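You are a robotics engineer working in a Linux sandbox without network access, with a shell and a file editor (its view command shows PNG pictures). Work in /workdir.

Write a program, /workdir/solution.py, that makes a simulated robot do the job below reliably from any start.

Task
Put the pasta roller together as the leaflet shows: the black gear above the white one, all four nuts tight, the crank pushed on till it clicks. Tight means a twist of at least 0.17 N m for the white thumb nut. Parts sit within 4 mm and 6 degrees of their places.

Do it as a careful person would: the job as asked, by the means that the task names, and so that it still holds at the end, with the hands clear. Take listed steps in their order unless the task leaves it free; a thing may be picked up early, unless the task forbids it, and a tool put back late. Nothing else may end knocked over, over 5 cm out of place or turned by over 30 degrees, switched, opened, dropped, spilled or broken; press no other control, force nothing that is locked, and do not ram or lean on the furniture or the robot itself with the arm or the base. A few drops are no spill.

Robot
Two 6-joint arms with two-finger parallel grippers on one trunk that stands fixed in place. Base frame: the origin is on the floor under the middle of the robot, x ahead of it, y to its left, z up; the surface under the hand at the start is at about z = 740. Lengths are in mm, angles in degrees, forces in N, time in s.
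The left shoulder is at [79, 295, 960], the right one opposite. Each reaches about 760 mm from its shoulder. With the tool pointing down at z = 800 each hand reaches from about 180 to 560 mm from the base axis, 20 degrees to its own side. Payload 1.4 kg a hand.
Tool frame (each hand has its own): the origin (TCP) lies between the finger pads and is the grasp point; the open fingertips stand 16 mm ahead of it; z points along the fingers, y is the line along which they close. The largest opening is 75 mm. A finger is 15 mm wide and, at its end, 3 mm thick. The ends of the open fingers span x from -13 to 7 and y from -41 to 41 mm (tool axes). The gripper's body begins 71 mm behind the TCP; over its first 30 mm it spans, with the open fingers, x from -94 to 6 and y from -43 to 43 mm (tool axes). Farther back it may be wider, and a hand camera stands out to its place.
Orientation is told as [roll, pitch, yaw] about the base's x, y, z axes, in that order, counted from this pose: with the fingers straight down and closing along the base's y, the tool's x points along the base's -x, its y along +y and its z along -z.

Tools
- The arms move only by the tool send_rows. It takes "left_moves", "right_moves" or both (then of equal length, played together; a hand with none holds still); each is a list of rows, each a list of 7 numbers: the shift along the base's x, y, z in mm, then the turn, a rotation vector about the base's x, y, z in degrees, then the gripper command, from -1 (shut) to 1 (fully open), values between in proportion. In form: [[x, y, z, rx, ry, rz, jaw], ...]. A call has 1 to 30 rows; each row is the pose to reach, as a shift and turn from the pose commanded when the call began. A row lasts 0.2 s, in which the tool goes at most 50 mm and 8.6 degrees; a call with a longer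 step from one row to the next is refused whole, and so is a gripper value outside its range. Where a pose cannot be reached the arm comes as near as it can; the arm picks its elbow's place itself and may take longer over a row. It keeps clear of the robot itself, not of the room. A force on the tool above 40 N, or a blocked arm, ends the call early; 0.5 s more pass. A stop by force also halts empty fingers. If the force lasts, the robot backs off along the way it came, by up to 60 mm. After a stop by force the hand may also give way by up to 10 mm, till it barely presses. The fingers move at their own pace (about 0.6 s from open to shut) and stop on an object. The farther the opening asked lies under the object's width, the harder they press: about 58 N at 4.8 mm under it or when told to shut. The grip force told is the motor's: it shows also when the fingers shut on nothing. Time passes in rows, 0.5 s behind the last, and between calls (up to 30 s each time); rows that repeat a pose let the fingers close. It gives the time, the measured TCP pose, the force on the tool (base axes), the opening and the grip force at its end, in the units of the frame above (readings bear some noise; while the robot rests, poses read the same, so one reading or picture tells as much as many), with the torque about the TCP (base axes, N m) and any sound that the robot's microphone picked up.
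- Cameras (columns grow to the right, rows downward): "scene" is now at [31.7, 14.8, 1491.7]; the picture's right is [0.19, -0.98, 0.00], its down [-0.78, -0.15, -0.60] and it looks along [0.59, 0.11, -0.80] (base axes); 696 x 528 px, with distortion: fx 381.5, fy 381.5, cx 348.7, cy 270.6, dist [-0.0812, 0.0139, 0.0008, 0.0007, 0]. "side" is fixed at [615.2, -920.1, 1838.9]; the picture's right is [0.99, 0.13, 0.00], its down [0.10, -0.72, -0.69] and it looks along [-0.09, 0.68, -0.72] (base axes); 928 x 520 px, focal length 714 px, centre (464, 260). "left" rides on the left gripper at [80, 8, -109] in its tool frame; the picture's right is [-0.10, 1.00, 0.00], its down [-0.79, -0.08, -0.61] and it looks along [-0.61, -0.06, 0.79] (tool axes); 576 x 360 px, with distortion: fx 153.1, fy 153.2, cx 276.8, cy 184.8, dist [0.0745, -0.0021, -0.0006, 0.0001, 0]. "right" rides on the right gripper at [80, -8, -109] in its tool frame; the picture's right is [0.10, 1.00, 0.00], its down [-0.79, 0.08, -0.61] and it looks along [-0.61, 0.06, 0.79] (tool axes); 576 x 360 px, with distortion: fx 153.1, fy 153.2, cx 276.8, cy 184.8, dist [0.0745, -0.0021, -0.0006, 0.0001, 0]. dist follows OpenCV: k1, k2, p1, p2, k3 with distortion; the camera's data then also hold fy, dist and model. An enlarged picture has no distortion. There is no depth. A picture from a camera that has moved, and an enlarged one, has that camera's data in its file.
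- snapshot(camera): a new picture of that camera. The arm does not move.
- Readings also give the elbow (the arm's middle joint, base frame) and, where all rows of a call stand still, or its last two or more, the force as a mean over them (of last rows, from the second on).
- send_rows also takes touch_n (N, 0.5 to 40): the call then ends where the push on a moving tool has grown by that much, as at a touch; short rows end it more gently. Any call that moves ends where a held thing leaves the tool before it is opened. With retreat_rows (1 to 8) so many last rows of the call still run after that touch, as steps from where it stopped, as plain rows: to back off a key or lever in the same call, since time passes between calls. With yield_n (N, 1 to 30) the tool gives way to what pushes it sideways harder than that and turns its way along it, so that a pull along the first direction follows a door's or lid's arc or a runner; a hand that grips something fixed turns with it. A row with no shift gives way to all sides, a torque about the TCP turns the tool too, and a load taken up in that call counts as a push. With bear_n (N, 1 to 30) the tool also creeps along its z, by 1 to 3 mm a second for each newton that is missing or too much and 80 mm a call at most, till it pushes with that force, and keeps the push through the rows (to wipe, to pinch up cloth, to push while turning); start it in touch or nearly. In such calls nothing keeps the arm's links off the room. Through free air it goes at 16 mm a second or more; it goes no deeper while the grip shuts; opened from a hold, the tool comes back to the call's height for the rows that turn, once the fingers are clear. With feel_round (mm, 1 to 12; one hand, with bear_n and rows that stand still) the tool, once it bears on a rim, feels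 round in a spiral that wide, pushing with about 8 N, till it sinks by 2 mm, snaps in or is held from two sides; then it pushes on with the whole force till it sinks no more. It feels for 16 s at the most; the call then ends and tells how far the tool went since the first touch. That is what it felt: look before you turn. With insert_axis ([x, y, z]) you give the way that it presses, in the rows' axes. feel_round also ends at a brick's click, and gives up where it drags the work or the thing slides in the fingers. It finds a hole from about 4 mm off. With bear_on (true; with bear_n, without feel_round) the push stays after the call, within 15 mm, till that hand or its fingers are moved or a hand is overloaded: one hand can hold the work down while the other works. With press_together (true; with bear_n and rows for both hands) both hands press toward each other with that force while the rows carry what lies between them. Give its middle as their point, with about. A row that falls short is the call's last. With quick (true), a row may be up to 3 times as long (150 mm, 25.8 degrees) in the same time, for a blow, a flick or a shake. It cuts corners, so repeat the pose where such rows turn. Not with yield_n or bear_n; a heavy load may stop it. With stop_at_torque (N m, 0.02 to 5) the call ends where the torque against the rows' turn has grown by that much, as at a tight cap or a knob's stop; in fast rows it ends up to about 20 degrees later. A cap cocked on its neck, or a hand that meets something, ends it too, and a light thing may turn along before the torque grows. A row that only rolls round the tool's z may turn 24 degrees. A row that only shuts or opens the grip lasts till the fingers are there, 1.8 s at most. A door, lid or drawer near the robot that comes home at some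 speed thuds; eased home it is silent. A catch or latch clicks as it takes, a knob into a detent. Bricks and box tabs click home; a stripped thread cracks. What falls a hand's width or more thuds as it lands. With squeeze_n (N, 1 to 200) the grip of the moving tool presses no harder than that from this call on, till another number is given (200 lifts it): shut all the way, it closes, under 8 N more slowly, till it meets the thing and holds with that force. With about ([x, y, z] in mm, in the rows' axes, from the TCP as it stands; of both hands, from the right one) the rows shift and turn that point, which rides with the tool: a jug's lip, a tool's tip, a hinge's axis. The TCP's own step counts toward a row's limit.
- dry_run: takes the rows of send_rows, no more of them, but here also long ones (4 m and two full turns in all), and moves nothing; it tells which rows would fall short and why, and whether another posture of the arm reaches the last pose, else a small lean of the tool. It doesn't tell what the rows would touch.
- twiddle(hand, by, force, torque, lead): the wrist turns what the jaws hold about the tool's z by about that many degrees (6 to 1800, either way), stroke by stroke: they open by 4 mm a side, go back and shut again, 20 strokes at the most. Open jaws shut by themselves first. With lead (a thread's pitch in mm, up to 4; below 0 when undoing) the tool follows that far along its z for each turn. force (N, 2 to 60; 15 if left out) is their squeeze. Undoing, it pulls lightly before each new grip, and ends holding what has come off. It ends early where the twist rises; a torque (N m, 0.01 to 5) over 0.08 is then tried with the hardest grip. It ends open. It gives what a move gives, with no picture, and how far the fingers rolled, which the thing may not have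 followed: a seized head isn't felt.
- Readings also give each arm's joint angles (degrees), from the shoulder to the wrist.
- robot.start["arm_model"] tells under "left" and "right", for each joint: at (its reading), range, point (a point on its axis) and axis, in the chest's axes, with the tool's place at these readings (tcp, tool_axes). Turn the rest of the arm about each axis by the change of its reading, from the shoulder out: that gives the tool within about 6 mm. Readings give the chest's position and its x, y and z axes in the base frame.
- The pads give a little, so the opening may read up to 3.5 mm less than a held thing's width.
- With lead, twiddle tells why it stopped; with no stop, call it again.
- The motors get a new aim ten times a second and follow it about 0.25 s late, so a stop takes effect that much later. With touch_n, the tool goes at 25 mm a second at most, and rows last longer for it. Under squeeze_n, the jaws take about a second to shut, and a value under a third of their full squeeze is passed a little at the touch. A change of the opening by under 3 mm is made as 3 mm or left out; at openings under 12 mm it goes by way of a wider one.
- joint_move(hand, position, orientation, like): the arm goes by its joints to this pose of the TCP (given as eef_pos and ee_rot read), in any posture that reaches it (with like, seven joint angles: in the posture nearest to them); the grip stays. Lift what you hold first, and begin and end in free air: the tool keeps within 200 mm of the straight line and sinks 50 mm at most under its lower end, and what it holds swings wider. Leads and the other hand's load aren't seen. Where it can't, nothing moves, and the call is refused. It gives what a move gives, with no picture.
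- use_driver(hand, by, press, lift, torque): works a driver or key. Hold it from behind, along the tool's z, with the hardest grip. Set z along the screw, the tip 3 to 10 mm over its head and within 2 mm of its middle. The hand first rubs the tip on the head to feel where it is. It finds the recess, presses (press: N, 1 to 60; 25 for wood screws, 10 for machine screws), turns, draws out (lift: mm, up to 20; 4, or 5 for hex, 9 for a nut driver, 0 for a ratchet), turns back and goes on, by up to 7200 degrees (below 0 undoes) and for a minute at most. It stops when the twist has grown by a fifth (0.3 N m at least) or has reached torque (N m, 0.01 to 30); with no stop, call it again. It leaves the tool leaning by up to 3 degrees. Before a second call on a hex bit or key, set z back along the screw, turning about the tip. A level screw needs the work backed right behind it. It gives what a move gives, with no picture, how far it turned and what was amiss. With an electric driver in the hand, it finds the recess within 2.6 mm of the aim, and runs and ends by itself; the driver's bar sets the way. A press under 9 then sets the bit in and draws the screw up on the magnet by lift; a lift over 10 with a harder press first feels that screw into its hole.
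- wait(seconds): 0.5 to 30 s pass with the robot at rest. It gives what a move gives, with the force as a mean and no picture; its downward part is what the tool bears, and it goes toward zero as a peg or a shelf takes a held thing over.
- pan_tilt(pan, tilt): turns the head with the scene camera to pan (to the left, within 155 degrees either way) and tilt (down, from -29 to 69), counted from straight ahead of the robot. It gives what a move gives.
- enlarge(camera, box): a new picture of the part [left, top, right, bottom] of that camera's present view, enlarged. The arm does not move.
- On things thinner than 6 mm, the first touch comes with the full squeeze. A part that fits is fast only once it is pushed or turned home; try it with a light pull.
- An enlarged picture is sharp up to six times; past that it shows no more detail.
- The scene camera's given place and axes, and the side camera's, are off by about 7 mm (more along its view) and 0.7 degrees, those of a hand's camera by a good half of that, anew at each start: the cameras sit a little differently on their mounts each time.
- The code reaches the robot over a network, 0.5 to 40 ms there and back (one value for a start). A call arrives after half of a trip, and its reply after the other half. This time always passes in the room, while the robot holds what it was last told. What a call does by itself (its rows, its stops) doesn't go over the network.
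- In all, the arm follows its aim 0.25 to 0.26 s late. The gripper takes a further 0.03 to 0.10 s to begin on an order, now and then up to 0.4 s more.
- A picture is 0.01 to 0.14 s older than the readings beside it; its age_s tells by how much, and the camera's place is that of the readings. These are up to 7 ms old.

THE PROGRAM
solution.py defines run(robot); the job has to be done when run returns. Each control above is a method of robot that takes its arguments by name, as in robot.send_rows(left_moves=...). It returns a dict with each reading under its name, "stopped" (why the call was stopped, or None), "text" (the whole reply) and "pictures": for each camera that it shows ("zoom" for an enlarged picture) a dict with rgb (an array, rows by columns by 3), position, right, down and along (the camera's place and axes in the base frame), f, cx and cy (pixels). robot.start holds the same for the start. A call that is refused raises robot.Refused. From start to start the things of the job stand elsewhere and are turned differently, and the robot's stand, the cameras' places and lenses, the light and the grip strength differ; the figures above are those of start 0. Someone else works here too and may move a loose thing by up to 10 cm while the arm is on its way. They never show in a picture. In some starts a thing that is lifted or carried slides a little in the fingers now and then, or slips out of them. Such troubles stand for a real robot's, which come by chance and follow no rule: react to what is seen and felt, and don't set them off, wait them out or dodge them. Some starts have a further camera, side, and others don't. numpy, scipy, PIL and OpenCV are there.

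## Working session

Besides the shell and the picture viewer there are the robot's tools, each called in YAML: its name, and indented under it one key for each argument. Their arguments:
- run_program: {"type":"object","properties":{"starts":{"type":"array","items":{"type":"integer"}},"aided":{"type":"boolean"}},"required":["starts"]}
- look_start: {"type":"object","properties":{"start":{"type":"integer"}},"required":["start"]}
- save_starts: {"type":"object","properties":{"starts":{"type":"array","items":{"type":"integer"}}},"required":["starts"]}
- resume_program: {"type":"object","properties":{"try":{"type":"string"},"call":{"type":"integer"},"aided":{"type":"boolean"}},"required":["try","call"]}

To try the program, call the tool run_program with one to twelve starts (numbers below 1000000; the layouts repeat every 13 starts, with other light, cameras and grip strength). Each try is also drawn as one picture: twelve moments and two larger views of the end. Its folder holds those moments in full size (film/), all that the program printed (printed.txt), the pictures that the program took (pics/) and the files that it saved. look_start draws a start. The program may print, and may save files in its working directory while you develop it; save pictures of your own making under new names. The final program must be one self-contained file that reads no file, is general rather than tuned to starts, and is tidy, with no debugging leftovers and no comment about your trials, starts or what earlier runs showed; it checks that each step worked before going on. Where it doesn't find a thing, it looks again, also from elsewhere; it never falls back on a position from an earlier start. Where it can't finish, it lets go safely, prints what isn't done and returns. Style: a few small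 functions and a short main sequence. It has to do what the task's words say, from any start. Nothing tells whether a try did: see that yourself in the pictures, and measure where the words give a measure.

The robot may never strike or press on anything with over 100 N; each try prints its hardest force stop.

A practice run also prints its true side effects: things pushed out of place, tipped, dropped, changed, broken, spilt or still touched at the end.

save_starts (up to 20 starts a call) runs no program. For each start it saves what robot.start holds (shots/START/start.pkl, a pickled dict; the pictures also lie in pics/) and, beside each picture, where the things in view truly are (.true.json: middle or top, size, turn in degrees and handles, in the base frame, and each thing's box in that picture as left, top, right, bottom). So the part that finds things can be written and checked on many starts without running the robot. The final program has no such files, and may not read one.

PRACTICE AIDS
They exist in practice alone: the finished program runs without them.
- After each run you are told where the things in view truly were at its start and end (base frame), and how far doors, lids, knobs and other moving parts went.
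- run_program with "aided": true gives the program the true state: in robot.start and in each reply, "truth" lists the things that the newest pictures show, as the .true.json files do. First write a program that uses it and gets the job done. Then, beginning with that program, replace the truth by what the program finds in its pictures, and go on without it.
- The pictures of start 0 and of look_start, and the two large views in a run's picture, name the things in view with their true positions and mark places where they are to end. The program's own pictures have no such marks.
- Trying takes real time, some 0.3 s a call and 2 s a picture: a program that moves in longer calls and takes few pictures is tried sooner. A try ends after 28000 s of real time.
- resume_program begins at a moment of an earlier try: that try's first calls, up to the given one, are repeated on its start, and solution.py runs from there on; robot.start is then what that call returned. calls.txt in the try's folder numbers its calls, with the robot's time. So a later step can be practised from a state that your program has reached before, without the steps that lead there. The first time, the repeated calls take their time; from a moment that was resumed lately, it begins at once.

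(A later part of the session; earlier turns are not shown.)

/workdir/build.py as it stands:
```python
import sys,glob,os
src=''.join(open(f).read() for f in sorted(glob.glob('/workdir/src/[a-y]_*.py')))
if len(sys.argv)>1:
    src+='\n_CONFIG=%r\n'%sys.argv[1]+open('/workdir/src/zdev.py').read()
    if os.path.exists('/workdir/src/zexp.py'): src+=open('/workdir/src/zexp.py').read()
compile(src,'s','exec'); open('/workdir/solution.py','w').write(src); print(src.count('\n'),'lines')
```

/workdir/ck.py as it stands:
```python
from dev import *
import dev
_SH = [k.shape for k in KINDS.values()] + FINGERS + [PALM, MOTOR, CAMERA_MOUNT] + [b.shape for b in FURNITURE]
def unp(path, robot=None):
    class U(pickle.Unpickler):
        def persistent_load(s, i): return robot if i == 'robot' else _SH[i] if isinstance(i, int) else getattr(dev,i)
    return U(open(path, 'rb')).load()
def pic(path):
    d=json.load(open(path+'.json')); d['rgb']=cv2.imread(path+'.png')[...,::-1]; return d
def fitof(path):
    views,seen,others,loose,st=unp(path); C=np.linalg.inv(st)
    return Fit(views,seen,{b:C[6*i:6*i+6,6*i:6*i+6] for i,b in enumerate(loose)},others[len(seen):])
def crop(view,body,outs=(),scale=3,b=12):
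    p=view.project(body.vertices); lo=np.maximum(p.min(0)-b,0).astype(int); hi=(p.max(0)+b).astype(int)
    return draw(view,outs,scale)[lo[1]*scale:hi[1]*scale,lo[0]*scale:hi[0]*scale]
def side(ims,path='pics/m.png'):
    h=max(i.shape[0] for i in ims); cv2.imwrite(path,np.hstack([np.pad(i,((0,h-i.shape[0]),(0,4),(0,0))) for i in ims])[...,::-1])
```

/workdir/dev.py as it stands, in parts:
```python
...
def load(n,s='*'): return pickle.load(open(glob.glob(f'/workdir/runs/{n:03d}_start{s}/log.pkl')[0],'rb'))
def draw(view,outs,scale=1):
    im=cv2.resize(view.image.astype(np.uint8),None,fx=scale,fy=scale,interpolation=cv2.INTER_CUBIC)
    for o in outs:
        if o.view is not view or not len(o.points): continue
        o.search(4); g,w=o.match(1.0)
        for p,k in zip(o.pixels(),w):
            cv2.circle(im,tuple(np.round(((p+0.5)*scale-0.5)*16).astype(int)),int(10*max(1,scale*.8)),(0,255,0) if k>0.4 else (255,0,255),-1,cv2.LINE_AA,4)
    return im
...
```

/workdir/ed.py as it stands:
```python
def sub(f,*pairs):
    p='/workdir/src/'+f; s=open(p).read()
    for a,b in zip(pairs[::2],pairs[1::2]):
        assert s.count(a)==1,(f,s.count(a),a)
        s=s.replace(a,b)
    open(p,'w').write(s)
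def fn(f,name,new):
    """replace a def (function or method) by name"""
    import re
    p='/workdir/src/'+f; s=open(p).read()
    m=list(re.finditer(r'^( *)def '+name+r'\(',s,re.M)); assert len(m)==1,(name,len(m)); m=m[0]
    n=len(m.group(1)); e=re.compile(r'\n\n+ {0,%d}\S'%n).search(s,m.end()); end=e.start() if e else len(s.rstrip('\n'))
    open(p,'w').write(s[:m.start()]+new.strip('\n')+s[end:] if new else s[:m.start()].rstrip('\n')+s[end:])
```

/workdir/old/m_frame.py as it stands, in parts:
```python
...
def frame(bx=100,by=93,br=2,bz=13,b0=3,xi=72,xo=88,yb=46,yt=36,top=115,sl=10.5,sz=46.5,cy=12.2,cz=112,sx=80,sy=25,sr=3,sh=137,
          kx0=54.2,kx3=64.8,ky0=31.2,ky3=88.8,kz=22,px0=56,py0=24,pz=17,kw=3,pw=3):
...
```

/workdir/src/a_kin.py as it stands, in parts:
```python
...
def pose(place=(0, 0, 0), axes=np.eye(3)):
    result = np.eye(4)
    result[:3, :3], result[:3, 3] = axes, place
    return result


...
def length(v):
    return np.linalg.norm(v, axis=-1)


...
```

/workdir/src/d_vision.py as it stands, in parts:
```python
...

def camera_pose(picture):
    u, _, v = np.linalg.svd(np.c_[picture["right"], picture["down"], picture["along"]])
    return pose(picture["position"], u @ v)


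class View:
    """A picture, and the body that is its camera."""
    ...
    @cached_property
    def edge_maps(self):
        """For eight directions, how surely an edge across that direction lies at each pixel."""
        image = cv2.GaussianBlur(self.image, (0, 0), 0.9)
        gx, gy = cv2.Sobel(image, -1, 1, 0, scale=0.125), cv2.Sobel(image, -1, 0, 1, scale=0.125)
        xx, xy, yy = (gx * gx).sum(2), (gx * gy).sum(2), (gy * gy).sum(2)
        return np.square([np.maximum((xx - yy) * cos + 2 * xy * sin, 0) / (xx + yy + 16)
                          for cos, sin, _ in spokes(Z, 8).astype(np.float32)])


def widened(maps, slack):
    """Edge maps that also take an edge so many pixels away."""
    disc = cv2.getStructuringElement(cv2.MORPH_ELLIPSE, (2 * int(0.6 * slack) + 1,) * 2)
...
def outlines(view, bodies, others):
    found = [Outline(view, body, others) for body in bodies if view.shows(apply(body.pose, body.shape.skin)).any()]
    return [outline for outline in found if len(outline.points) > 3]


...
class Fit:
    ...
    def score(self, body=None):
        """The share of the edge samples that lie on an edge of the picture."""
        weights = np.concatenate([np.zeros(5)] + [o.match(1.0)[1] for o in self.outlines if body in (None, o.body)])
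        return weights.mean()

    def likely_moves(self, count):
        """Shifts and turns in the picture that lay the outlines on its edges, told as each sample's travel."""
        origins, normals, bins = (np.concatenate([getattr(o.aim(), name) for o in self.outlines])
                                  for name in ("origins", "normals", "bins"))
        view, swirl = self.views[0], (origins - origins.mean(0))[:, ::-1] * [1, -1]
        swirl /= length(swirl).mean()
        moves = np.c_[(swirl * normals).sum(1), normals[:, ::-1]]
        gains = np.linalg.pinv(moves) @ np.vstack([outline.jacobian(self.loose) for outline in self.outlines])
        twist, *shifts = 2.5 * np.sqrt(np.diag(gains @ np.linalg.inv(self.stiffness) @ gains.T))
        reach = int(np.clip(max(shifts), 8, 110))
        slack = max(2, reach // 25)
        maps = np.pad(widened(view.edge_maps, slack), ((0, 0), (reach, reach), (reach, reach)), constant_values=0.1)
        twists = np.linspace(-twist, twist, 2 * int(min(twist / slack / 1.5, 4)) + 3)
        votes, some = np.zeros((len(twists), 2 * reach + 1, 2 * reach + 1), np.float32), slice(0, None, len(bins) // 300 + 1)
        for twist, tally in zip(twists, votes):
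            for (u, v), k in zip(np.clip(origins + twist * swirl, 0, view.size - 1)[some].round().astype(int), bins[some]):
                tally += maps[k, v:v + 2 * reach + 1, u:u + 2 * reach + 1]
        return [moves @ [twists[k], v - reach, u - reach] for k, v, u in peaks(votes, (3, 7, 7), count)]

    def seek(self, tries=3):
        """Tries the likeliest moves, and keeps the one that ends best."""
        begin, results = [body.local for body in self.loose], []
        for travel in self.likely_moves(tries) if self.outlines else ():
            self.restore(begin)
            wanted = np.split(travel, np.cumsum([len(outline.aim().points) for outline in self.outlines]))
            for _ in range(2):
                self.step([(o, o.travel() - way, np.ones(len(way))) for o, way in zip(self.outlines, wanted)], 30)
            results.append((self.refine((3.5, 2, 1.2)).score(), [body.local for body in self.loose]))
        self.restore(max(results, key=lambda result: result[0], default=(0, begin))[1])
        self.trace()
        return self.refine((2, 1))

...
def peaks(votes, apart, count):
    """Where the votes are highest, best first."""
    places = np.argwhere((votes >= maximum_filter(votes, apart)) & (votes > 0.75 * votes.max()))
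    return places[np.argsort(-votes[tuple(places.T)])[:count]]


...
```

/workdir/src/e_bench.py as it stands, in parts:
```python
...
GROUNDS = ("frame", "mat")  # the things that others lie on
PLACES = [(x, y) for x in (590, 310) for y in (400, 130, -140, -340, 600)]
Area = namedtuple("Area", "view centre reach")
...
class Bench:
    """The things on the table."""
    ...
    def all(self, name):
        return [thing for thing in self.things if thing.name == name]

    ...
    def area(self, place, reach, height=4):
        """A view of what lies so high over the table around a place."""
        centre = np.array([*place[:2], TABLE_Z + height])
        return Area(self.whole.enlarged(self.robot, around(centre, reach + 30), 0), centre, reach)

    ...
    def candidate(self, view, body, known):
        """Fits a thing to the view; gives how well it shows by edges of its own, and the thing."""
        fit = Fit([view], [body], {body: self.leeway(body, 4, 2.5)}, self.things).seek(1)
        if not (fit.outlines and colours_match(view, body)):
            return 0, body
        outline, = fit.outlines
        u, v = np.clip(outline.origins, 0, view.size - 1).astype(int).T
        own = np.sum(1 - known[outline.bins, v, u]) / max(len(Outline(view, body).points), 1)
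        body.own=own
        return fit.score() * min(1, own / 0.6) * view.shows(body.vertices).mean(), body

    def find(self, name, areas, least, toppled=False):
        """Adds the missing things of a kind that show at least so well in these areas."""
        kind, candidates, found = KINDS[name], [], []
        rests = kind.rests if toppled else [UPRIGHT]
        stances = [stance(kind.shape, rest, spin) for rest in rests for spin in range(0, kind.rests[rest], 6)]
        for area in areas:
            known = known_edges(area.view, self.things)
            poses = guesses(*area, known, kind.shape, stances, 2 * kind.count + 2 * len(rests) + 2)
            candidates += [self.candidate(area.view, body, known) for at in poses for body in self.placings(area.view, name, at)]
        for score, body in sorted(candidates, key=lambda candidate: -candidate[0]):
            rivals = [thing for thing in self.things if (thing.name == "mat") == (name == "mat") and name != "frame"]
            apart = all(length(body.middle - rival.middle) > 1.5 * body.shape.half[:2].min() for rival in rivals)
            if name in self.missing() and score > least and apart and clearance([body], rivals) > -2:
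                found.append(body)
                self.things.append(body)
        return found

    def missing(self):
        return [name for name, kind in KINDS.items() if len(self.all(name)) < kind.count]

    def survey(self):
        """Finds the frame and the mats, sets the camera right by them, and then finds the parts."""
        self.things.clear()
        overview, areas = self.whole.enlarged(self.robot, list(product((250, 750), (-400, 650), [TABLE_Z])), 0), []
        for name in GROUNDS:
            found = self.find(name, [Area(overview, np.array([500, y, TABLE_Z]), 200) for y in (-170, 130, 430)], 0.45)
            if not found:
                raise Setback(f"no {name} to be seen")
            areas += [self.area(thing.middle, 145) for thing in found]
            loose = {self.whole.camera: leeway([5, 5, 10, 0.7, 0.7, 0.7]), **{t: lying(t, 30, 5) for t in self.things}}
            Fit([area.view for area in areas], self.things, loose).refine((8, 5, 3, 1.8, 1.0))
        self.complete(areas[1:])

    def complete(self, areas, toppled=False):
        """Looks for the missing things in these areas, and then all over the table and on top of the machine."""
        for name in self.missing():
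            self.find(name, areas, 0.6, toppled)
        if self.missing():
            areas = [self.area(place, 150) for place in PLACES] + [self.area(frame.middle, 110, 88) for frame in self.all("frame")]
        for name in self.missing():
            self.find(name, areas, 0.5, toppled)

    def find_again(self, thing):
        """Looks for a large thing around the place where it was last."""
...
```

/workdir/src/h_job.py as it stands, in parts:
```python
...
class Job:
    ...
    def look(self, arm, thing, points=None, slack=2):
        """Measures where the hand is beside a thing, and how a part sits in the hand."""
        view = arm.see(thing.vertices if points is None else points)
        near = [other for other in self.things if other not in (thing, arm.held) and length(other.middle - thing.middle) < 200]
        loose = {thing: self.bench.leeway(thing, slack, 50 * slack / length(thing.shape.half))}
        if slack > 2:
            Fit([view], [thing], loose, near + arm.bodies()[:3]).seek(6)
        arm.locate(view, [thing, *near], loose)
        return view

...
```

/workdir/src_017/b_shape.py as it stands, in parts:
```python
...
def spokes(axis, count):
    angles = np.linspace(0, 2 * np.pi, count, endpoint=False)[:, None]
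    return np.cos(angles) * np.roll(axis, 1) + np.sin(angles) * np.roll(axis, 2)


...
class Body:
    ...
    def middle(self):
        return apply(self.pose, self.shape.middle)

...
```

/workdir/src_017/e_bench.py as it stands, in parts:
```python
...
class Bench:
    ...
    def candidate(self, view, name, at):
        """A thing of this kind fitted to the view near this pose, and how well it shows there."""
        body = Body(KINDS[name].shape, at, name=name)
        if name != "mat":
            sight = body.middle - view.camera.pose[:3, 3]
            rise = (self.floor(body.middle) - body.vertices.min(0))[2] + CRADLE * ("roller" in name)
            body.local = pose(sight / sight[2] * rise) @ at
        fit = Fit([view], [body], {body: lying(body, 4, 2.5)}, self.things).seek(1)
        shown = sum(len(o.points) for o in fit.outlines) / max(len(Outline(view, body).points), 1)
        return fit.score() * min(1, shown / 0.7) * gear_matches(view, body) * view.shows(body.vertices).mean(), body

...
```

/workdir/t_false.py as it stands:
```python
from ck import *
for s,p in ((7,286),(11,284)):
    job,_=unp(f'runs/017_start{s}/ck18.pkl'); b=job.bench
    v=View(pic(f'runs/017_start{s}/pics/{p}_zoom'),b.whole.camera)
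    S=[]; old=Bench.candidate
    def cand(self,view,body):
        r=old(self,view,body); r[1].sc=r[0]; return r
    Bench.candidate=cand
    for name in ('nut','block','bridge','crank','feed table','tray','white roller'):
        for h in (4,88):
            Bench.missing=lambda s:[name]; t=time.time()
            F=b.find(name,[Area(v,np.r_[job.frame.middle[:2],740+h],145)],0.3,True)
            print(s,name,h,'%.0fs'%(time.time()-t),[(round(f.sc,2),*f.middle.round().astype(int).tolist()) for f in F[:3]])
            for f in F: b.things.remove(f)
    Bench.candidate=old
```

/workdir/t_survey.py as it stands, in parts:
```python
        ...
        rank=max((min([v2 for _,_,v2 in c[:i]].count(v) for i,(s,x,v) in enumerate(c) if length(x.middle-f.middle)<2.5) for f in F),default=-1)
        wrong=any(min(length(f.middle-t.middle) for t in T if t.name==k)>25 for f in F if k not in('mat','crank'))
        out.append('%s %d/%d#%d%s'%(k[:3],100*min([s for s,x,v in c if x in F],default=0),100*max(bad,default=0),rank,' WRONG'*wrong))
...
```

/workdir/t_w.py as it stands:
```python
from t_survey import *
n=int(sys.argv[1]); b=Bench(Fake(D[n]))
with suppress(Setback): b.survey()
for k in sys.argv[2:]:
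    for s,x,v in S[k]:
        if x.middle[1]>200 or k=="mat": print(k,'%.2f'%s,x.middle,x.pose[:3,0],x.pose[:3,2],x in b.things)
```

View /workdir/pics/m.png

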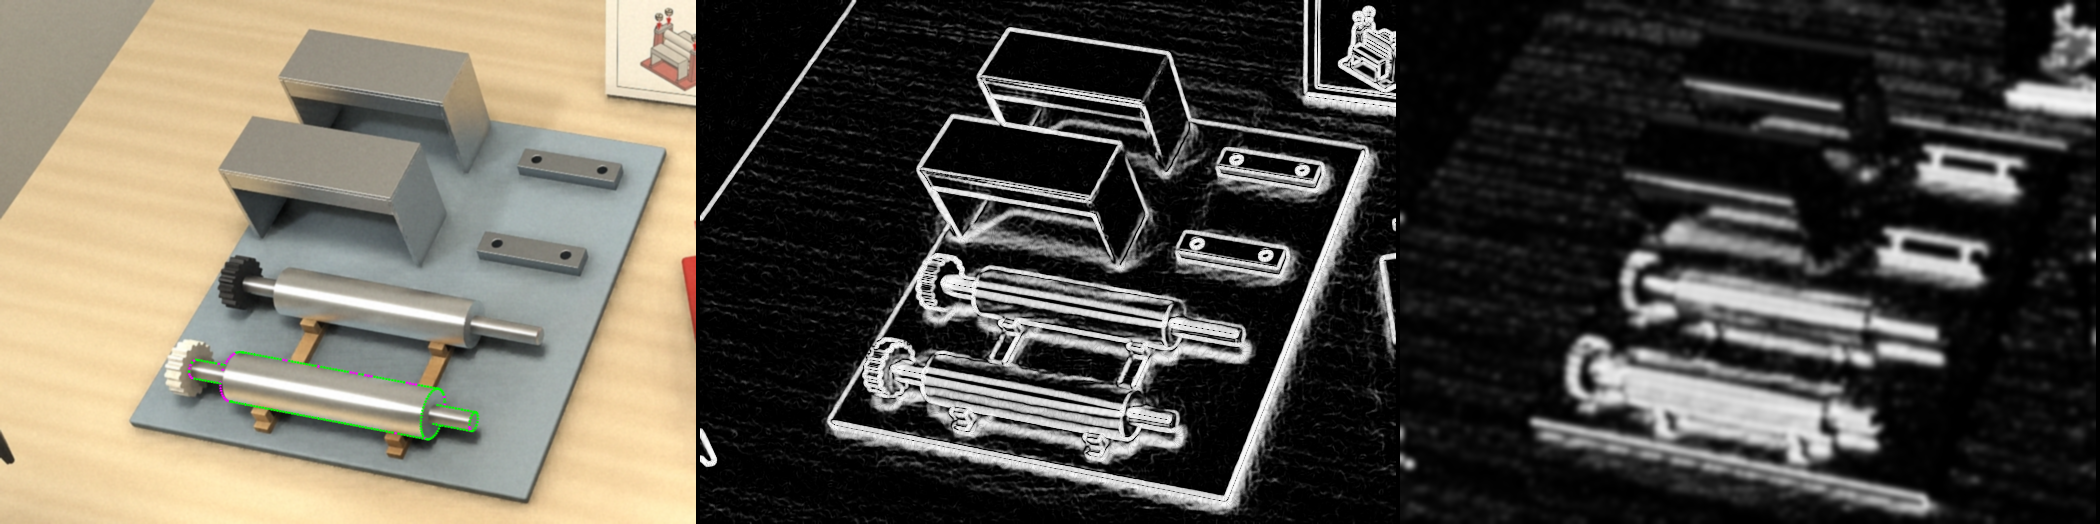

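```bash
cd /workdir && python - <<'E'
from ed import *
sub('e_bench.py','''rivals = [thing for thing in self.things if (thing.name == "mat") == (name == "mat") and name != "frame"]''',
'''rivals = [thing for thing in self.things if (thing.name in GROUNDS if name in GROUNDS else thing.name != "mat")]''',
'own / 0.6','own / 0.7')
sub('d_vision.py','''        image = cv2.GaussianBlur(self.image, (0, 0), 0.9)
''','''        image = cv2.GaussianBlur(self.image, (0, 0), 0.9) - SH * cv2.GaussianBlur(self.image, (0, 0), SG)
''','''(xx + yy + 16)
''','''(xx + yy + SK)
''','def camera_pose(','import os; SH,SG,SK=eval(os.environ.get("EM","0,3,16"))\ndef camera_pose(')
E
python - <<'E'
s=open('/workdir/t_survey.py').read()
s=s.replace("        wrong=any(","        if k=='mat': out.append('M%s'%[int(100*(max(s for s,x,v in c if x is f)-max([s for s,x,v in c if length(x.middle-f.middle)<200 and (not near(x,f) or abs(x.pose[0,0])<.9)],default=0))) for f in F])\n        wrong=any(")
open('/workdir/t_survey.py','w').write(s)
E
export OMP_NUM_THREADS=1 OPENBLAS_NUM_THREADS=1; EM=1,2.5,4 python t_survey.py s 2 3 4 5 6 13 15 21 > /tmp/a.txt 2>&1 & EM=0.8,2.5,9 python t_survey.py s 2 3 4 5 6 13 15 21 | cut -c1-160; wait; cut -c1-160 /tmp/a.txt
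```

```text
2 16s | fra 76/39#6 M[6, 78] mat 78/60#10 fee 76/48#1 bla 81/40#1 whi 74/41#5 tra 91/25#0 cra 74/20#0 bri 87/40#1 blo 76/35#3 nut 77/32#3
3 16s | fra 78/38#6 M[83, 6] mat 77/58#7 fee 76/46#1 bla 79/36#2 whi 73/46#1 tra 94/29#0 cra 71/22#0 bri 87/35#1 blo 75/34#3 nut 79/31#3
4 16s | fra 78/36#6 M[12, 70] mat 70/69#10 fee 72/44#1 bla 79/34#1 whi 69/33#1 tra 92/37#0 cra 69/23#0 bri 86/37#1 blo 74/32#3 nut 78/33#3
5 16s | fra 71/36#6 M[11, 79] mat 79/71#10 fee 77/64#1 bla 80/40#1 whi 74/35#7 tra 95/31#0 cra 74/20#0 bri 85/36#1 blo 78/33#3 nut 78/36#3
6 16s | fra 77/40#6 M[8, 78] mat 78/72#10 fee 78/40#1 bla 80/36#1 whi 78/53#2 tra 84/39#0 cra 74/25#0 bri 87/55#1 blo 78/35#3 nut 82/34#3
13 15s tray | fra 80/35#6 M[13, 77] mat 77/62#10 fee 62/46#1 WRONG bla 79/0#2 whi 72/41#1 tra 0/59#-1 cra 75/22#0 bri 85/38#1 blo 76/54#3 nut 81/40#3
15 15s | fra 73/35#6 M[7, 77] mat 77/61#11 fee 62/55#2 bla 63/36#1 whi 76/36#1 tra 67/25#0 cra 77/20#0 bri 74/41#1 blo 69/31#3 nut 84/36#3
21 15s feed table | fra 71/33#6 M[12, 76] mat 76/63#11 fee 72/56#0 bla 63/36#3 whi 77/34#1 tra 80/55#0 cra 76/22#0 bri 70/38#1 blo 69/28#3 nut 84/40#3
2 16s | fra 76/39#6 M[6, 78] mat 78/60#10 fee 76/48#1 bla 81/40#1 whi 74/31#4 tra 91/26#0 cra 74/23#0 bri 87/41#1 blo 76/32#3 nut 77/30#3
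3 16s | fra 78/39#6 M[83, 6] mat 77/58#6 fee 76/46#1 bla 79/37#1 whi 72/33#1 tra 94/30#0 cra 71/22#0 bri 87/36#1 blo 75/34#3 nut 79/29#3
4 17s | fra 78/36#6 M[12, 70] mat 70/69#10 fee 72/44#1 bla 79/34#1 whi 69/42#1 tra 92/36#0 cra 69/23#0 bri 86/37#1 blo 74/31#3 nut 78/34#3
5 16s | fra 71/37#6 M[11, 79] mat 79/71#10 fee 77/60#1 bla 80/41#1 whi 74/35#2 tra 95/21#0 cra 74/22#0 bri 85/35#1 blo 78/30#3 nut 78/35#3
6 16s | fra 77/40#6 M[8, 78] mat 78/72#10 fee 78/41#1 bla 80/36#1 whi 78/28#2 tra 84/38#0 cra 74/25#0 bri 87/38#1 blo 78/35#3 nut 82/34#3
13 15s | fra 80/35#6 M[16, 77] mat 77/65#10 fee 62/45#4 WRONG bla 79/0#2 whi 72/42#0 tra 60/39#7 WRONG cra 75/22#0 bri 85/37#1 blo 76/47#3 nut 81/40#3
15 15s | fra 73/35#6 M[7, 77] mat 77/61#11 fee 62/46#2 bla 63/36#1 whi 76/36#1 tra 67/22#0 cra 77/20#0 bri 74/37#1 blo 70/29#3 nut 84/35#3
21 16s feed table | fra 71/36#6 M[15, 76] mat 76/63#11 fee 72/49#0 bla 63/36#3 whi 77/56#1 tra 80/55#0 cra 76/17#0 bri 70/37#1 blo 69/30#3 nut 84/39#3
```

```bash
cd /workdir && python - <<'E'
from ed import *
sub('e_bench.py','2 * kind.count + 2 * len(rests) + 2','6 if name in GROUNDS else 20')
fn('e_bench.py','complete','''
    def complete(self, areas, toppled=False):
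        """Looks for the missing things in these areas, and then all over the table and on top of the machine.
        Those that show best are taken first."""
        for least in (0.7, 0.6, 0.52):
            if least < 0.6 and self.missing():
                areas = [self.area(place, 150) for place in PLACES] + [self.area(frame.middle, 110, 88) for frame in self.all("frame")]
            for name in self.missing():
                self.find(name, areas, least, toppled)
''')
E
export OMP_NUM_THREADS=1 OPENBLAS_NUM_THREADS=1; EM=1,2.5,4 python t_survey.py 0 1 > /tmp/a.txt 2>&1 & EM=0,2.5,16 python t_survey.py 0 1 > /tmp/b.txt; wait; cat /tmp/a.txt /tmp/b.txt | sed 's/| fra.*fee/fee/; s/cra [^ ]* //'
```

```text
2 23s fee 76/48#1 bla 81/40#1 whi 74/61#4 tra 91/41#0 bri 87/41#1 blo 76/38#3 nut 77/30#3
3 20s fee 76/46#1 bla 79/37#1 whi 72/36#1 tra 94/30#0 bri 87/36#1 blo 75/34#3 nut 79/29#3
4 27s fee 72/44#1 bla 79/34#1 whi 69/42#1 tra 92/55#0 bri 86/37#1 blo 74/41#3 nut 78/47#3
5 21s fee 77/60#1 bla 80/41#1 whi 74/43#2 tra 95/27#0 bri 85/35#1 blo 78/32#3 nut 78/35#3
6 20s fee 78/41#1 bla 80/36#1 whi 78/54#2 tra 84/38#0 bri 87/51#1 blo 78/35#3 nut 82/34#3
7 23s fee 72/44#2 bla 74/38#1 whi 65/37#1 tra 92/48#0 bri 81/45#1 blo 70/36#3 nut 76/31#3
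8 18s fee 72/48#1 bla 73/32#2 whi 77/48#0 tra 93/37#0 bri 82/49#1 blo 76/35#3 nut 82/36#3
9 21s fee 74/58#1 bla 75/32#2 whi 79/48#1 tra 70/35#0 bri 83/39#1 blo 74/33#3 nut 87/38#3
10 29s fee 74/44#3 bla 60/35#2 whi 71/30#4 tra 81/56#0 bri 83/54#2 blo 67/49#3 nut 84/45#3
11 22s fee 72/49#1 bla 73/34#2 whi 73/38#1 tra 87/57#0 bri 79/42#1 blo 70/57#3 nut 77/35#3
12 22s fee 77/51#1 bla 78/38#1 whi 74/50#1 tra 92/40#0 bri 86/37#1 blo 74/38#3 nut 80/35#3
13 21s fee 82/62#1 bla 79/41#2 whi 72/42#0 tra 92/60#0 bri 85/37#1 blo 76/57#3 nut 81/40#3
14 24s crank fee 76/49#1 bla 78/32#1 whi 73/47#1 tra 87/60#0 bri 84/39#1 blo 75/58#3 nut 79/35#3
15 27s fee 68/46#2 bla 63/36#1 whi 76/39#1 tra 67/56#0 bri 74/56#2 blo 70/47#4 nut 84/48#3
17 23s fee 72/48#1 bla 81/40#1 whi 74/39#1 tra 93/44#0 bri 86/39#1 blo 76/34#3 nut 75/32#3
18 28s fee 78/50#3 bla 69/36#2 whi 72/41#1 tra 88/52#0 bri 75/49#2 blo 75/58#3 nut 84/48#3
19 23s fee 77/43#1 bla 80/39#1 whi 71/41#0 tra 83/31#0 bri 84/39#1 blo 75/35#3 nut 78/35#3
21 30s fee 72/50#3 bla 63/36#3 whi 77/56#1 tra 80/55#0 bri 70/58#2 blo 69/36#3 nut 84/48#3
22 20s fee 74/55#1 bla 76/35#2 whi 76/39#1 tra 88/28#0 bri 82/38#1 blo 74/30#3 nut 81/33#3
23 24s fee 76/54#2 bla 68/42#2 whi 72/50#3 tra 89/56#0 bri 78/56#2 blo 71/54#3 nut 86/48#3
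2 27s white roller fee 76/46#1 bla 81/41#0 whi 0/59#-1 tra 91/50#0 bri 87/50#1 blo 76/40#3 nut 77/45#3
3 22s fee 76/47#1 bla 79/40#2 whi 72/55#3 tra 94/30#0 bri 87/50#1 blo 75/33#3 nut 79/36#3
4 25s fee 73/45#1 bla 79/35#0 whi 69/39#5 tra 92/52#0 bri 86/57#1 blo 75/38#3 nut 78/44#3
5 21s fee 77/52#1 bla 80/48#0 whi 74/54#8 tra 95/31#0 bri 85/58#1 blo 78/39#3 nut 78/39#3
6 20s fee 78/45#1 bla 80/40#0 whi 78/62#2 tra 84/36#0 bri 87/56#1 blo 78/39#3 nut 82/34#3
7 23s fee 72/46#1 bla 74/38#2 whi 65/50#1 tra 92/48#0 bri 81/47#1 blo 70/36#3 nut 76/40#3
8 21s fee 73/45#1 bla 73/44#2 whi 77/49#0 tra 93/37#0 bri 82/49#1 blo 76/30#3 nut 82/43#3
9 21s fee 74/46#1 bla 75/35#1 whi 79/41#0 tra 70/38#0 bri 83/51#1 blo 74/36#3 nut 86/38#3
10 30s fee 72/53#2 bla 60/36#2 whi 71/44#0 tra 81/48#0 bri 83/54#2 blo 67/33#3 nut 84/44#3
11 23s fee 72/42#1 bla 73/35#2 whi 73/42#1 tra 87/56#0 bri 79/48#1 blo 71/55#3 nut 77/35#3
12 22s fee 77/53#1 bla 78/37#0 whi 74/59#1 tra 92/51#0 bri 86/60#1 blo 74/36#3 nut 80/42#3
13 24s fee 75/50#1 bla 80/42#0 whi 73/43#1 tra 93/35#0 bri 84/51#1 blo 76/35#3 nut 80/47#3
14 23s fee 76/46#1 bla 78/41#1 whi 73/44#1 tra 87/45#0 bri 84/50#1 blo 75/57#3 nut 79/38#3
15 27s fee 68/57#1 bla 63/36#0 whi 76/51#0 tra 67/56#0 bri 74/55#2 blo 70/54#3 nut 84/48#3
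17 22s fee 72/49#1 bla 81/49#0 whi 74/51#1 tra 93/44#0 bri 86/46#1 blo 76/39#3 nut 75/36#3
18 29s fee 75/59#2 bla 69/39#0 whi 72/41#1 tra 88/52#0 bri 75/56#1 blo 76/58#3 nut 84/48#3
19 23s fee 77/45#1 bla 80/45#0 whi 71/39#0 tra 83/32#0 bri 84/48#1 blo 75/40#3 nut 78/34#3
21 30s fee 72/59#2 bla 63/36#2 whi 77/40#1 tra 82/56#0 bri 70/60#7 blo 69/39#3 nut 84/48#3
22 21s fee 74/55#1 bla 76/35#2 whi 77/57#1 tra 88/31#0 bri 82/46#1 blo 74/33#3 nut 81/36#3
23 28s fee 72/52#1 bla 68/43#2 whi 72/41#2 tra 89/36#0 bri 78/57#1 blo 71/53#3 nut 86/48#3
```

```bash
cd /workdir && sed -i 's/if x.middle\[1\]>200 or k=="mat": print/if s>0.2: print/' t_w.py; EM=1,2.5,4 python t_w.py 14 crank & EM=0.9,2.5,4 python t_survey.py s 14 2 5; wait; grep -o "cra [^ ]*" /tmp/a.txt | tr '\n' ' '
```

```text
crank 0.20 [493.78 517.89 758.99] [-1.   -0.03 -0.  ] [-0. -0.  1.] False
crank 0.23 [420.87 508.71 759.38] [-0.97 -0.24  0.01] [0.01 0.01 1.  ] False
crank 0.22 [458.68 401.96 758.99] [-0.19  0.98  0.  ] [-0. -0.  1.] False
crank 0.23 [515.43 514.98 758.99] [0.98 0.21 0.  ] [-0. -0.  1.] False
crank 0.25 [444.48 514.46 759.34] [ 0.98  0.22 -0.02] [ 0.02 -0.04  1.  ] False
crank 0.22 [481.81 526.45 760.92] [-0.89  0.45  0.01] [ 0.   -0.02  1.  ] False
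crank 0.21 [465.77 372.2  758.99] [ 0.09 -1.   -0.  ] [ 0. -0.  1.] False
crank 0.22 [465.24 371.45 758.99] [ 0.26 -0.97 -0.  ] [0. 0. 1.] False
crank 0.21 [451.08 510.88 758.99] [ 0.99 -0.14 -0.  ] [0. 0. 1.] False
crank 0.48 [ 615.98 -230.91  759.05] [ 0. -1.  0.] [-0.  0.  1.] False
crank 0.20 [493.78 517.89 758.99] [-1.   -0.03 -0.  ] [-0. -0.  1.] False
crank 0.23 [420.87 508.71 759.38] [-0.97 -0.24  0.01] [0.01 0.01 1.  ] False
crank 0.22 [458.68 401.96 758.99] [-0.19  0.98  0.  ] [-0. -0.  1.] False
crank 0.23 [515.43 514.98 758.99] [0.98 0.21 0.  ] [-0. -0.  1.] False
crank 0.25 [444.48 514.46 759.34] [ 0.98  0.22 -0.02] [ 0.02 -0.04  1.  ] False
crank 0.22 [481.81 526.45 760.92] [-0.89  0.45  0.01] [ 0.   -0.02  1.  ] False
crank 0.21 [465.77 372.2  758.99] [ 0.09 -1.   -0.  ] [ 0. -0.  1.] False
crank 0.22 [465.24 371.45 758.99] [ 0.26 -0.97 -0.  ] [0. 0. 1.] False
crank 0.21 [451.08 510.88 758.99] [ 0.99 -0.14 -0.  ] [0. 0. 1.] False
crank 0.48 [ 615.98 -230.91  759.05] [ 0. -1.  0.] [-0.  0.  1.] False
14 29s crank | fra 63/38#6 M[13, 79] mat 79/68#7 fee 76/46#1 bla 78/32#1 whi 73/40#1 tra 87/60#0 cra 0/48#-1 bri 84/51#1 blo 75/58#3 nut 79/35#3
2 30s | fra 76/39#6 M[6, 78] mat 78/60#8 fee 76/48#1 bla 81/40#1 whi 74/61#4 tra 91/41#0 cra 74/23#0 bri 87/59#1 blo 76/35#3 nut 77/30#3
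5 27s | fra 71/37#6 M[11, 79] mat 79/71#8 fee 77/64#1 bla 80/41#1 whi 74/43#1 tra 95/27#0 cra 74/25#0 bri 85/36#1 blo 78/32#3 nut 78/35#3
cra 74/23#0 cra 71/24#0 cra 69/46#0 cra 74/27#0 cra 74/25#0 cra 69/37#0 cra 74/22#0 cra 77/23#0 cra 73/39#0 cra 71/21#0 cra 74/23#0 cra 75/26#0 cra 0/48#-1 cra 77/40#0 cra 72/21#0 cra 77/43#0 cra 74/27#0 cra 76/41#0 cra 76/23#0 cra 72/39#0 
```

```bash
cd /workdir && sed -i 's/self.things).seek(1)/self.things).seek()/' src/e_bench.py && cat > t_fits.py <<'E'
from ck import *
F=sorted(glob.glob('runs/01[89]_*/v/*.pkl'))[::4]; R={}
for p in F:
    f=fitof(p); f.views[0].__dict__.pop('edge_maps',0); f.seek(); R[p]=(f.score(),f.score(f.seen[0]))
pickle.dump(R,open(sys.argv[1],'wb'))
E
export OMP_NUM_THREADS=1 OPENBLAS_NUM_THREADS=1; time (EM=1,2.5,4 python t_fits.py /tmp/a.pkl & EM=0,2.5,16 python t_fits.py /tmp/b.pkl; wait); python - <<'E'
import pickle
a,b=(pickle.load(open('/tmp/%s.pkl'%k,'rb')) for k in 'ab'); print(len(a))
for k in a:
    if abs(a[k][0]-b[k][0])>0.04: print(k[5:],'band %.2f plain %.2f'%(a[k][0],b[k][0]))
E
```

```text
268
018_start13/v/899_crank.pkl band 0.37 plain 0.51
018_start14/v/364_roller.pkl band 0.52 plain 0.76
018_start17/v/243_roller.pkl band 0.68 plain 0.77
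018_start18/v/265_block.pkl band 0.82 plain 0.73
018_start18/v/84_tray.pkl band 0.44 plain 0.37
018_start19/v/238_roller.pkl band 0.76 plain 0.68
018_start21/v/241_roller.pkl band 0.59 plain 0.65
018_start23/v/284_roller.pkl band 0.73 plain 0.62
019_start14/v/4_.pkl band 0.82 plain 0.47
real	0m39.059s
user	1m8.646s
sys	0m2.986s
```

```bash
cd /workdir && cat > t_fits.py <<'E'
from ck import *
A=sorted(glob.glob('runs/01[789]_*/v/*.pkl')); F=A[::2]+[p for p in A if p.endswith('_.pkl')]; R={}
for p in F:
  with suppress(Exception):
    for n in (3,6,12):
        f=fitof(p); f.views[0].__dict__.pop('edge_maps',0); t=time.process_time(); f.seek(n); R[p,n]=(f.score(),time.process_time()-t)
pickle.dump(R,open(sys.argv[1],'wb'))
E
export OMP_NUM_THREADS=1 OPENBLAS_NUM_THREADS=1; time (EM=1,2.5,4 python t_fits.py /tmp/a.pkl & EM=0,2.5,16 python t_fits.py /tmp/b.pkl; wait); python - <<'E'
import pickle,numpy as np
a,b=(pickle.load(open('/tmp/%s.pkl'%k,'rb')) for k in 'ab'); P=sorted({p for p,n in a if (p,12) in a}); print(len(P))
best={p:max(d[p,n][0] for d in (a,b) for n in (3,6,12)) for p in P}
for nm,d in (('band',a),('plain',b)):
    for n in (3,6,12): print(nm,n,'%.2fs'%np.mean([d[p,n][1] for p in P]),[(p[6:].replace('_start','/').replace('/v','')[:-4],round(float(d[p,n][0]),2),round(float(best[p]),2)) for p in P if d[p,n][0]<best[p]-0.05 and best[p]>0.5])
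E
```

```text
637
band 3 0.10s [('18/22/297_roller', 0.6, 0.66), ('19/13/127_table', 0.64, 0.72)]
band 6 0.10s [('18/22/297_roller', 0.6, 0.66), ('19/13/127_table', 0.64, 0.72)]
band 12 0.10s [('18/22/297_roller', 0.6, 0.66), ('19/13/127_table', 0.64, 0.72)]
plain 3 0.10s [('18/13/318_table', 0.65, 0.72), ('18/14/155_frame', 0.62, 0.79), ('19/14/4_', 0.47, 0.82)]
plain 6 0.10s [('18/13/318_table', 0.65, 0.72), ('18/14/155_frame', 0.62, 0.79), ('19/14/4_', 0.47, 0.82)]
plain 12 0.10s [('18/13/318_table', 0.65, 0.72), ('18/14/155_frame', 0.62, 0.79), ('19/14/4_', 0.47, 0.82)]
real	3m57.611s
user	7m12.882s
sys	0m17.180s
```

```bash
cd /workdir && python - <<'E'
from ed import *
sub('d_vision.py','import os; SH,SG,SK=eval(os.environ.get("EM","0,3,16"))\n','',
'''cv2.GaussianBlur(self.image, (0, 0), 0.9) - SH * cv2.GaussianBlur(self.image, (0, 0), SG)''','''cv2.GaussianBlur(self.image, (0, 0), 0.9) - cv2.GaussianBlur(self.image, (0, 0), 2.5)''','yy + SK','yy + 4','0.75 * votes.max()','0.62 * votes.max()','tries=3','tries=4',
'how surely an edge across that direction lies at each pixel','how surely a sharp edge across that direction lies at each pixel')
E
cat > t_fits.py <<'E'
from ck import *
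a,b=(pickle.load(open('/tmp/%s.pkl'%k,'rb')) for k in 'ab'); P=sorted({p for p,n in a if (p,12) in a})
best={p:max(d[p,n][0] for d in (a,b) for n in (3,6,12)) for p in P}
best.update({'runs/018_start13/v/899_crank.pkl':.51,'runs/018_start14/v/364_roller.pkl':.76,'runs/018_start17/v/243_roller.pkl':.77})
for p in best:
    f=fitof(p); f.views[0].__dict__.pop('edge_maps',0); f.seek()
    if f.score()<best[p]-0.05: print(p,'%.2f %.2f'%(f.score(),best[p]))
E
export OMP_NUM_THREADS=1 OPENBLAS_NUM_THREADS=1; (python t_fits.py; python t_survey.py s 21 22 23 14 2 5 ) > /tmp/a.txt 2>&1 & python t_survey.py s 3 4 6 10 13 15 17 18 > /tmp/b.txt; wait; cat /tmp/a.txt /tmp/b.txt | sed 's/| fra[^M]*//'
```

```text
runs/018_start22/v/297_roller.pkl 0.61 0.66
runs/019_start13/v/127_table.pkl 0.64 0.72
runs/018_start13/v/899_crank.pkl 0.37 0.51
runs/018_start14/v/364_roller.pkl 0.52 0.76
runs/018_start17/v/243_roller.pkl 0.68 0.77
21 37s M[15, 22] mat 77/66#13 fee 72/50#2 bla 63/35#3 whi 77/56#1 tra 80/54#0 cra 76/42#0 bri 70/60#2 blo 69/43#3 nut 84/48#3
22 24s M[12, 21] mat 76/67#9 fee 74/55#1 bla 76/41#2 whi 76/44#1 tra 88/37#0 cra 76/31#0 bri 82/39#1 blo 74/36#3 nut 81/37#3
23 32s M[26, 11] mat 79/61#12 fee 76/53#2 bla 68/40#2 whi 72/53#3 tra 89/58#0 cra 72/42#0 bri 78/56#2 blo 71/54#3 nut 86/47#3
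14 29s crank M[13, 22] mat 79/68#12 fee 76/49#1 bla 78/41#1 whi 73/59#1 tra 87/60#0 cra 0/48#-1 bri 84/41#1 blo 75/58#3 nut 79/37#3
2 25s M[6, 21] mat 78/60#12 fee 76/48#1 bla 81/41#1 whi 74/61#4 tra 91/48#0 cra 74/42#0 bri 87/40#1 blo 76/38#3 nut 77/47#3
5 25s M[11, 19] mat 79/71#13 fee 77/60#1 bla 80/44#1 whi 74/48#2 tra 95/38#0 cra 74/43#0 bri 85/45#1 blo 78/35#3 nut 78/37#3
3 28s M[11, 6] mat 77/58#9 fee 76/51#1 bla 79/40#1 whi 72/44#1 tra 94/39#0 cra 71/24#0 bri 87/40#1 blo 75/36#3 nut 79/32#3
4 36s M[10, 14] mat 70/59#12 fee 72/44#1 bla 79/42#1 whi 69/49#1 tra 92/55#0 cra 69/45#0 bri 86/45#1 blo 74/39#3 nut 78/47#3
6 26s M[8, 17] mat 78/72#12 fee 78/41#1 bla 80/42#1 whi 78/56#2 tra 84/39#0 cra 74/42#0 bri 87/51#1 blo 78/35#3 nut 82/40#3
10 35s M[10, 19] mat 76/58#12 fee 72/44#2 bla 60/38#2 whi 71/33#4 tra 81/52#0 cra 73/38#0 bri 83/55#2 blo 67/32#3 nut 84/45#3
13 27s M[16, 18] mat 77/65#12 fee 76/62#1 bla 79/44#2 whi 72/44#0 tra 92/40#0 cra 75/44#0 bri 85/38#1 blo 76/38#3 nut 81/40#3
15 36s M[7, 21] mat 77/61#13 fee 68/55#2 bla 63/36#1 whi 76/49#1 tra 67/57#0 cra 77/47#0 bri 74/57#2 blo 70/47#4 nut 84/48#3
17 25s M[13, 22] mat 78/70#9 fee 72/48#1 bla 81/41#1 whi 74/59#1 tra 93/44#0 cra 72/24#0 bri 86/43#1 blo 76/34#3 nut 75/36#3
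18 30s M[18, 8] mat 79/64#11 fee 71/50#2 bla 69/36#2 whi 72/41#1 tra 88/47#0 cra 77/43#0 bri 75/49#2 blo 75/37#3 nut 84/48#3
```

```bash
cd /workdir && python - <<'E'
from ed import *
fn('d_vision.py','edge_maps','''
    def edge_maps(self):
        """For eight directions, how surely a sharp edge across that direction lies at each pixel."""
        image = cv2.GaussianBlur(self.image, (0, 0), 0.9)
        gx, gy = cv2.Sobel(image, -1, 1, 0, scale=0.125), cv2.Sobel(image, -1, 0, 1, scale=0.125)
        xx, xy, yy = (gx * gx).sum(2), (gx * gy).sum(2), (gy * gy).sum(2)
        shading = sum(np.square(cv2.GaussianBlur(slope, (0, 0), 2.5)).sum(2) for slope in (gx, gy))
        sharp = np.maximum(np.sqrt(xx + yy) - np.sqrt(shading), 0) ** 2
        return np.square([np.maximum((xx - yy) * cos + 2 * xy * sin, 0) / (xx + yy + 1) * sharp / (sharp + 3)
                          for cos, sin, _ in spokes(Z, 8).astype(np.float32)])
''')
E
export OMP_NUM_THREADS=1 OPENBLAS_NUM_THREADS=1; (python t_fits.py; python t_survey.py s 21 22 23 14 2 5 ) > /tmp/a.txt 2>&1 & python t_survey.py s 3 4 6 10 13 15 17 18 > /tmp/b.txt; wait; cat /tmp/a.txt /tmp/b.txt | sed 's/| fra[^M]*//'
```

```text
runs/018_start13/v/268_table.pkl 0.64 0.71
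runs/018_start13/v/277_table.pkl 0.63 0.71
runs/018_start13/v/318_table.pkl 0.65 0.72
runs/018_start14/v/155_frame.pkl 0.62 0.79
runs/018_start19/v/553_crank.pkl 0.20 0.38
runs/019_start14/v/4_.pkl 0.47 0.82
runs/019_start15/v/130_table.pkl 0.65 0.76
runs/018_start13/v/899_crank.pkl 0.30 0.51
21 33s M[15, 22] mat 77/66#10 fee 72/52#1 bla 63/35#3 whi 77/39#0 tra 80/55#0 cra 76/42#0 bri 70/59#3 blo 69/44#3 nut 84/48#3
22 21s M[12, 21] mat 76/62#9 fee 74/43#1 bla 76/40#1 whi 76/58#1 tra 88/37#0 cra 76/39#0 bri 82/41#1 blo 74/29#3 nut 81/37#3
23 28s M[26, 11] mat 79/61#10 fee 72/52#1 bla 68/43#2 whi 72/48#5 tra 90/58#0 cra 72/44#0 bri 78/55#1 blo 71/53#3 nut 86/47#3
14 24s M[13, 22] mat 79/68#10 fee 76/48#1 bla 78/42#1 whi 73/44#1 tra 87/58#0 cra 73/27#0 bri 84/51#1 blo 75/56#3 nut 79/37#3
2 26s M[9, 20] mat 78/73#10 fee 75/48#1 bla 81/40#0 whi 74/56#4 tra 91/40#0 cra 74/41#0 bri 87/51#1 blo 76/36#3 nut 76/33#3
5 25s M[10, 23] mat 79/71#12 fee 77/64#1 bla 80/48#0 whi 74/56#3 tra 95/47#0 cra 74/24#0 bri 85/59#1 blo 78/38#3 nut 78/45#3
3 23s M[11, 6] mat 77/62#12 fee 76/52#1 bla 79/41#2 whi 73/55#1 tra 94/39#0 cra 71/24#0 bri 87/55#1 blo 75/33#3 nut 79/47#3
4 30s M[10, 13] mat 70/58#9 fee 72/44#1 bla 79/42#0 whi 69/57#1 tra 92/53#0 cra 69/46#0 bri 86/58#1 blo 75/40#3 nut 78/48#3
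6 24s M[8, 21] mat 78/72#11 fee 78/41#1 bla 80/51#0 whi 78/59#0 tra 84/39#0 cra 74/40#0 bri 87/56#1 blo 78/37#3 nut 82/34#3
10 31s M[10, 19] mat 76/59#11 fee 72/47#2 bla 60/38#2 whi 71/41#6 tra 81/53#0 cra 73/45#0 bri 83/54#1 blo 67/33#3 nut 84/45#3
13 24s M[13, 18] mat 77/64#10 fee 76/61#1 bla 79/41#2 whi 72/44#0 tra 92/39#0 cra 75/28#0 bri 85/51#1 blo 76/38#3 nut 81/47#3
15 31s M[7, 21] mat 77/61#11 fee 68/52#1 bla 63/35#0 whi 76/51#0 tra 67/56#0 cra 77/46#0 bri 74/57#1 blo 70/55#3 nut 84/48#3
17 24s M[13, 22] mat 78/70#10 fee 72/46#1 bla 81/43#0 whi 74/49#1 tra 93/44#0 cra 72/25#0 bri 86/53#1 blo 76/37#3 nut 75/36#3
18 32s M[24, 9] mat 79/64#10 fee 75/51#2 bla 69/39#1 whi 72/52#0 tra 88/47#0 cra 77/43#0 bri 75/52#1 blo 76/58#3 nut 84/48#3
```

```bash
cd /workdir && python - <<'E'
from ed import *
sub('d_vision.py','''        return [moves @ [twists[k], v - reach, u - reach] for k, v, u in peaks(votes, (3, 7, 7), count)]''',
'''        likeliest = [(twists[k], v - reach, u - reach) for k, v, u in peaks(votes, (3, 7, 7), 3)]
        return [moves @ move for move in [*likeliest, *(likeliest[0] + 6 * spokes(X, 4))]]''',
'def likely_moves(self, count)','def likely_moves(self)','def seek(self, tries=4)','def seek(self)','self.likely_moves(tries)','self.likely_moves()')
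sub('h_job.py','.seek(6)','.seek()')
sub('d_vision.py','peaks(votes, (3, 7, 7), 3)','peaks(votes, (3, 7, 7), 4)')
E
export OMP_NUM_THREADS=1 OPENBLAS_NUM_THREADS=1; (time python t_fits.py ) > /tmp/a.txt 2>&1 & python t_survey.py s 2 14 10 21 > /tmp/b.txt; wait; cat /tmp/a.txt /tmp/b.txt | sed 's/| fra[^M]*//'
```

```text
runs/018_start19/v/553_crank.pkl 0.18 0.38
runs/019_start15/v/130_table.pkl 0.65 0.76
runs/018_start13/v/899_crank.pkl 0.30 0.51

real	2m6.759s
user	2m1.967s
sys	0m3.408s
2 36s M[6, 20] mat 78/65#9 fee 76/53#1 bla 81/47#0 whi 74/60#4 tra 91/43#0 cra 74/40#0 bri 87/59#1 blo 76/39#3 nut 77/35#3
14 35s M[13, 22] mat 79/68#8 fee 76/46#1 bla 78/42#1 whi 73/44#1 tra 87/59#0 cra 73/27#0 bri 84/51#1 blo 75/53#3 nut 79/40#3
10 40s M[10, 19] mat 76/59#11 fee 72/49#2 bla 60/44#2 whi 71/44#6 tra 81/53#0 cra 73/45#0 bri 83/54#1 blo 67/33#3 nut 84/45#3
21 46s M[15, 20] mat 76/61#10 fee 72/60#1 bla 63/35#3 whi 77/39#0 tra 80/54#0 cra 76/43#0 bri 70/59#3 blo 69/44#3 nut 84/48#3
```

```bash
cd /workdir && python - <<'E'
from ed import *
sub('e_bench.py','        body.own=own\n','')
E
sed -i 's/def cand(self,view,body):/def cand(self,*a):/; s/old(self,view,body)/old(self,*a)/' t_false.py; python t_false.py | sed 's/np.float64//g' | grep -v '\[\]'; python build.py && python mock.py 6; python build.py '{"fits":1,"skip":1}'
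```

```text
7 nut 4 4s [((0.65), 285, 19, 774), ((0.44), 381, 210, 752), ((0.36), 359, -26, 758)]
7 nut 88 3s [((0.43), 352, -24, 757)]
7 block 4 6s [((0.41), 265, 5, 771), ((0.41), 254, 40, 770)]
7 block 88 5s [((0.32), 262, 34, 767)]
7 feed table 88 3s [((0.35), 307, 72, 897)]
7 tray 4 2s [((0.32), 292, 3, 769)]
7 tray 88 2s [((0.4), 220, 54, 756)]
11 nut 4 3s [((0.7), 281, 28, 773), ((0.55), 353, -23, 757), ((0.42), 373, 210, 752)]
11 nut 88 3s [((0.69), 279, 30, 778), ((0.54), 352, -23, 758), ((0.31), 376, -39, 840)]
11 block 4 6s [((0.48), 283, 39, 772), ((0.47), 266, 5, 770), ((0.38), 252, 40, 770)]
11 block 88 5s [((0.55), 280, 39, 771), ((0.48), 266, 5, 770), ((0.3), 255, 46, 767)]
11 bridge 88 2s [((0.68), 318, 112, 862)]
11 feed table 4 4s [((0.43), 248, 81, 779)]
11 tray 88 1s [((0.5), 215, 81, 750)]
1603 lines
calls 621 pics 78 time 984
1729 lines
```

```bash
cd /workdir && cat > t_f2.py <<'E'
from ck import *
ims=[]
for s,p in ((7,286),(11,284)):
    job,_=unp(f'runs/017_start{s}/ck18.pkl'); b=job.bench
    v=View(pic(f'runs/017_start{s}/pics/{p}_zoom'),b.whole.camera); O=[]
    for name,h in (('nut',4),('bridge',88)):
        Bench.missing=lambda s:[name]
        F=b.find(name,[Area(v,np.r_[job.frame.middle[:2],740+h],145)],0.5,True)
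        O+=outlines(v,F,b.things)
        for f in F: b.things.remove(f); print(f.middle,f.pose[:3,2])
    ims.append(draw(v,O,2)[150:950,250:1250])
side(ims)
E
python t_f2.py
```

```text
[285.11  19.46 773.84] [-0.02  1.    0.03]
[280.52  28.01 773.15] [-0.03 -1.   -0.02]
[352.92 -23.34 756.67] [ 0.02 -0.81 -0.59]
[317.97 112.42 861.55] [ 0.98 -0.01 -0.21]
```

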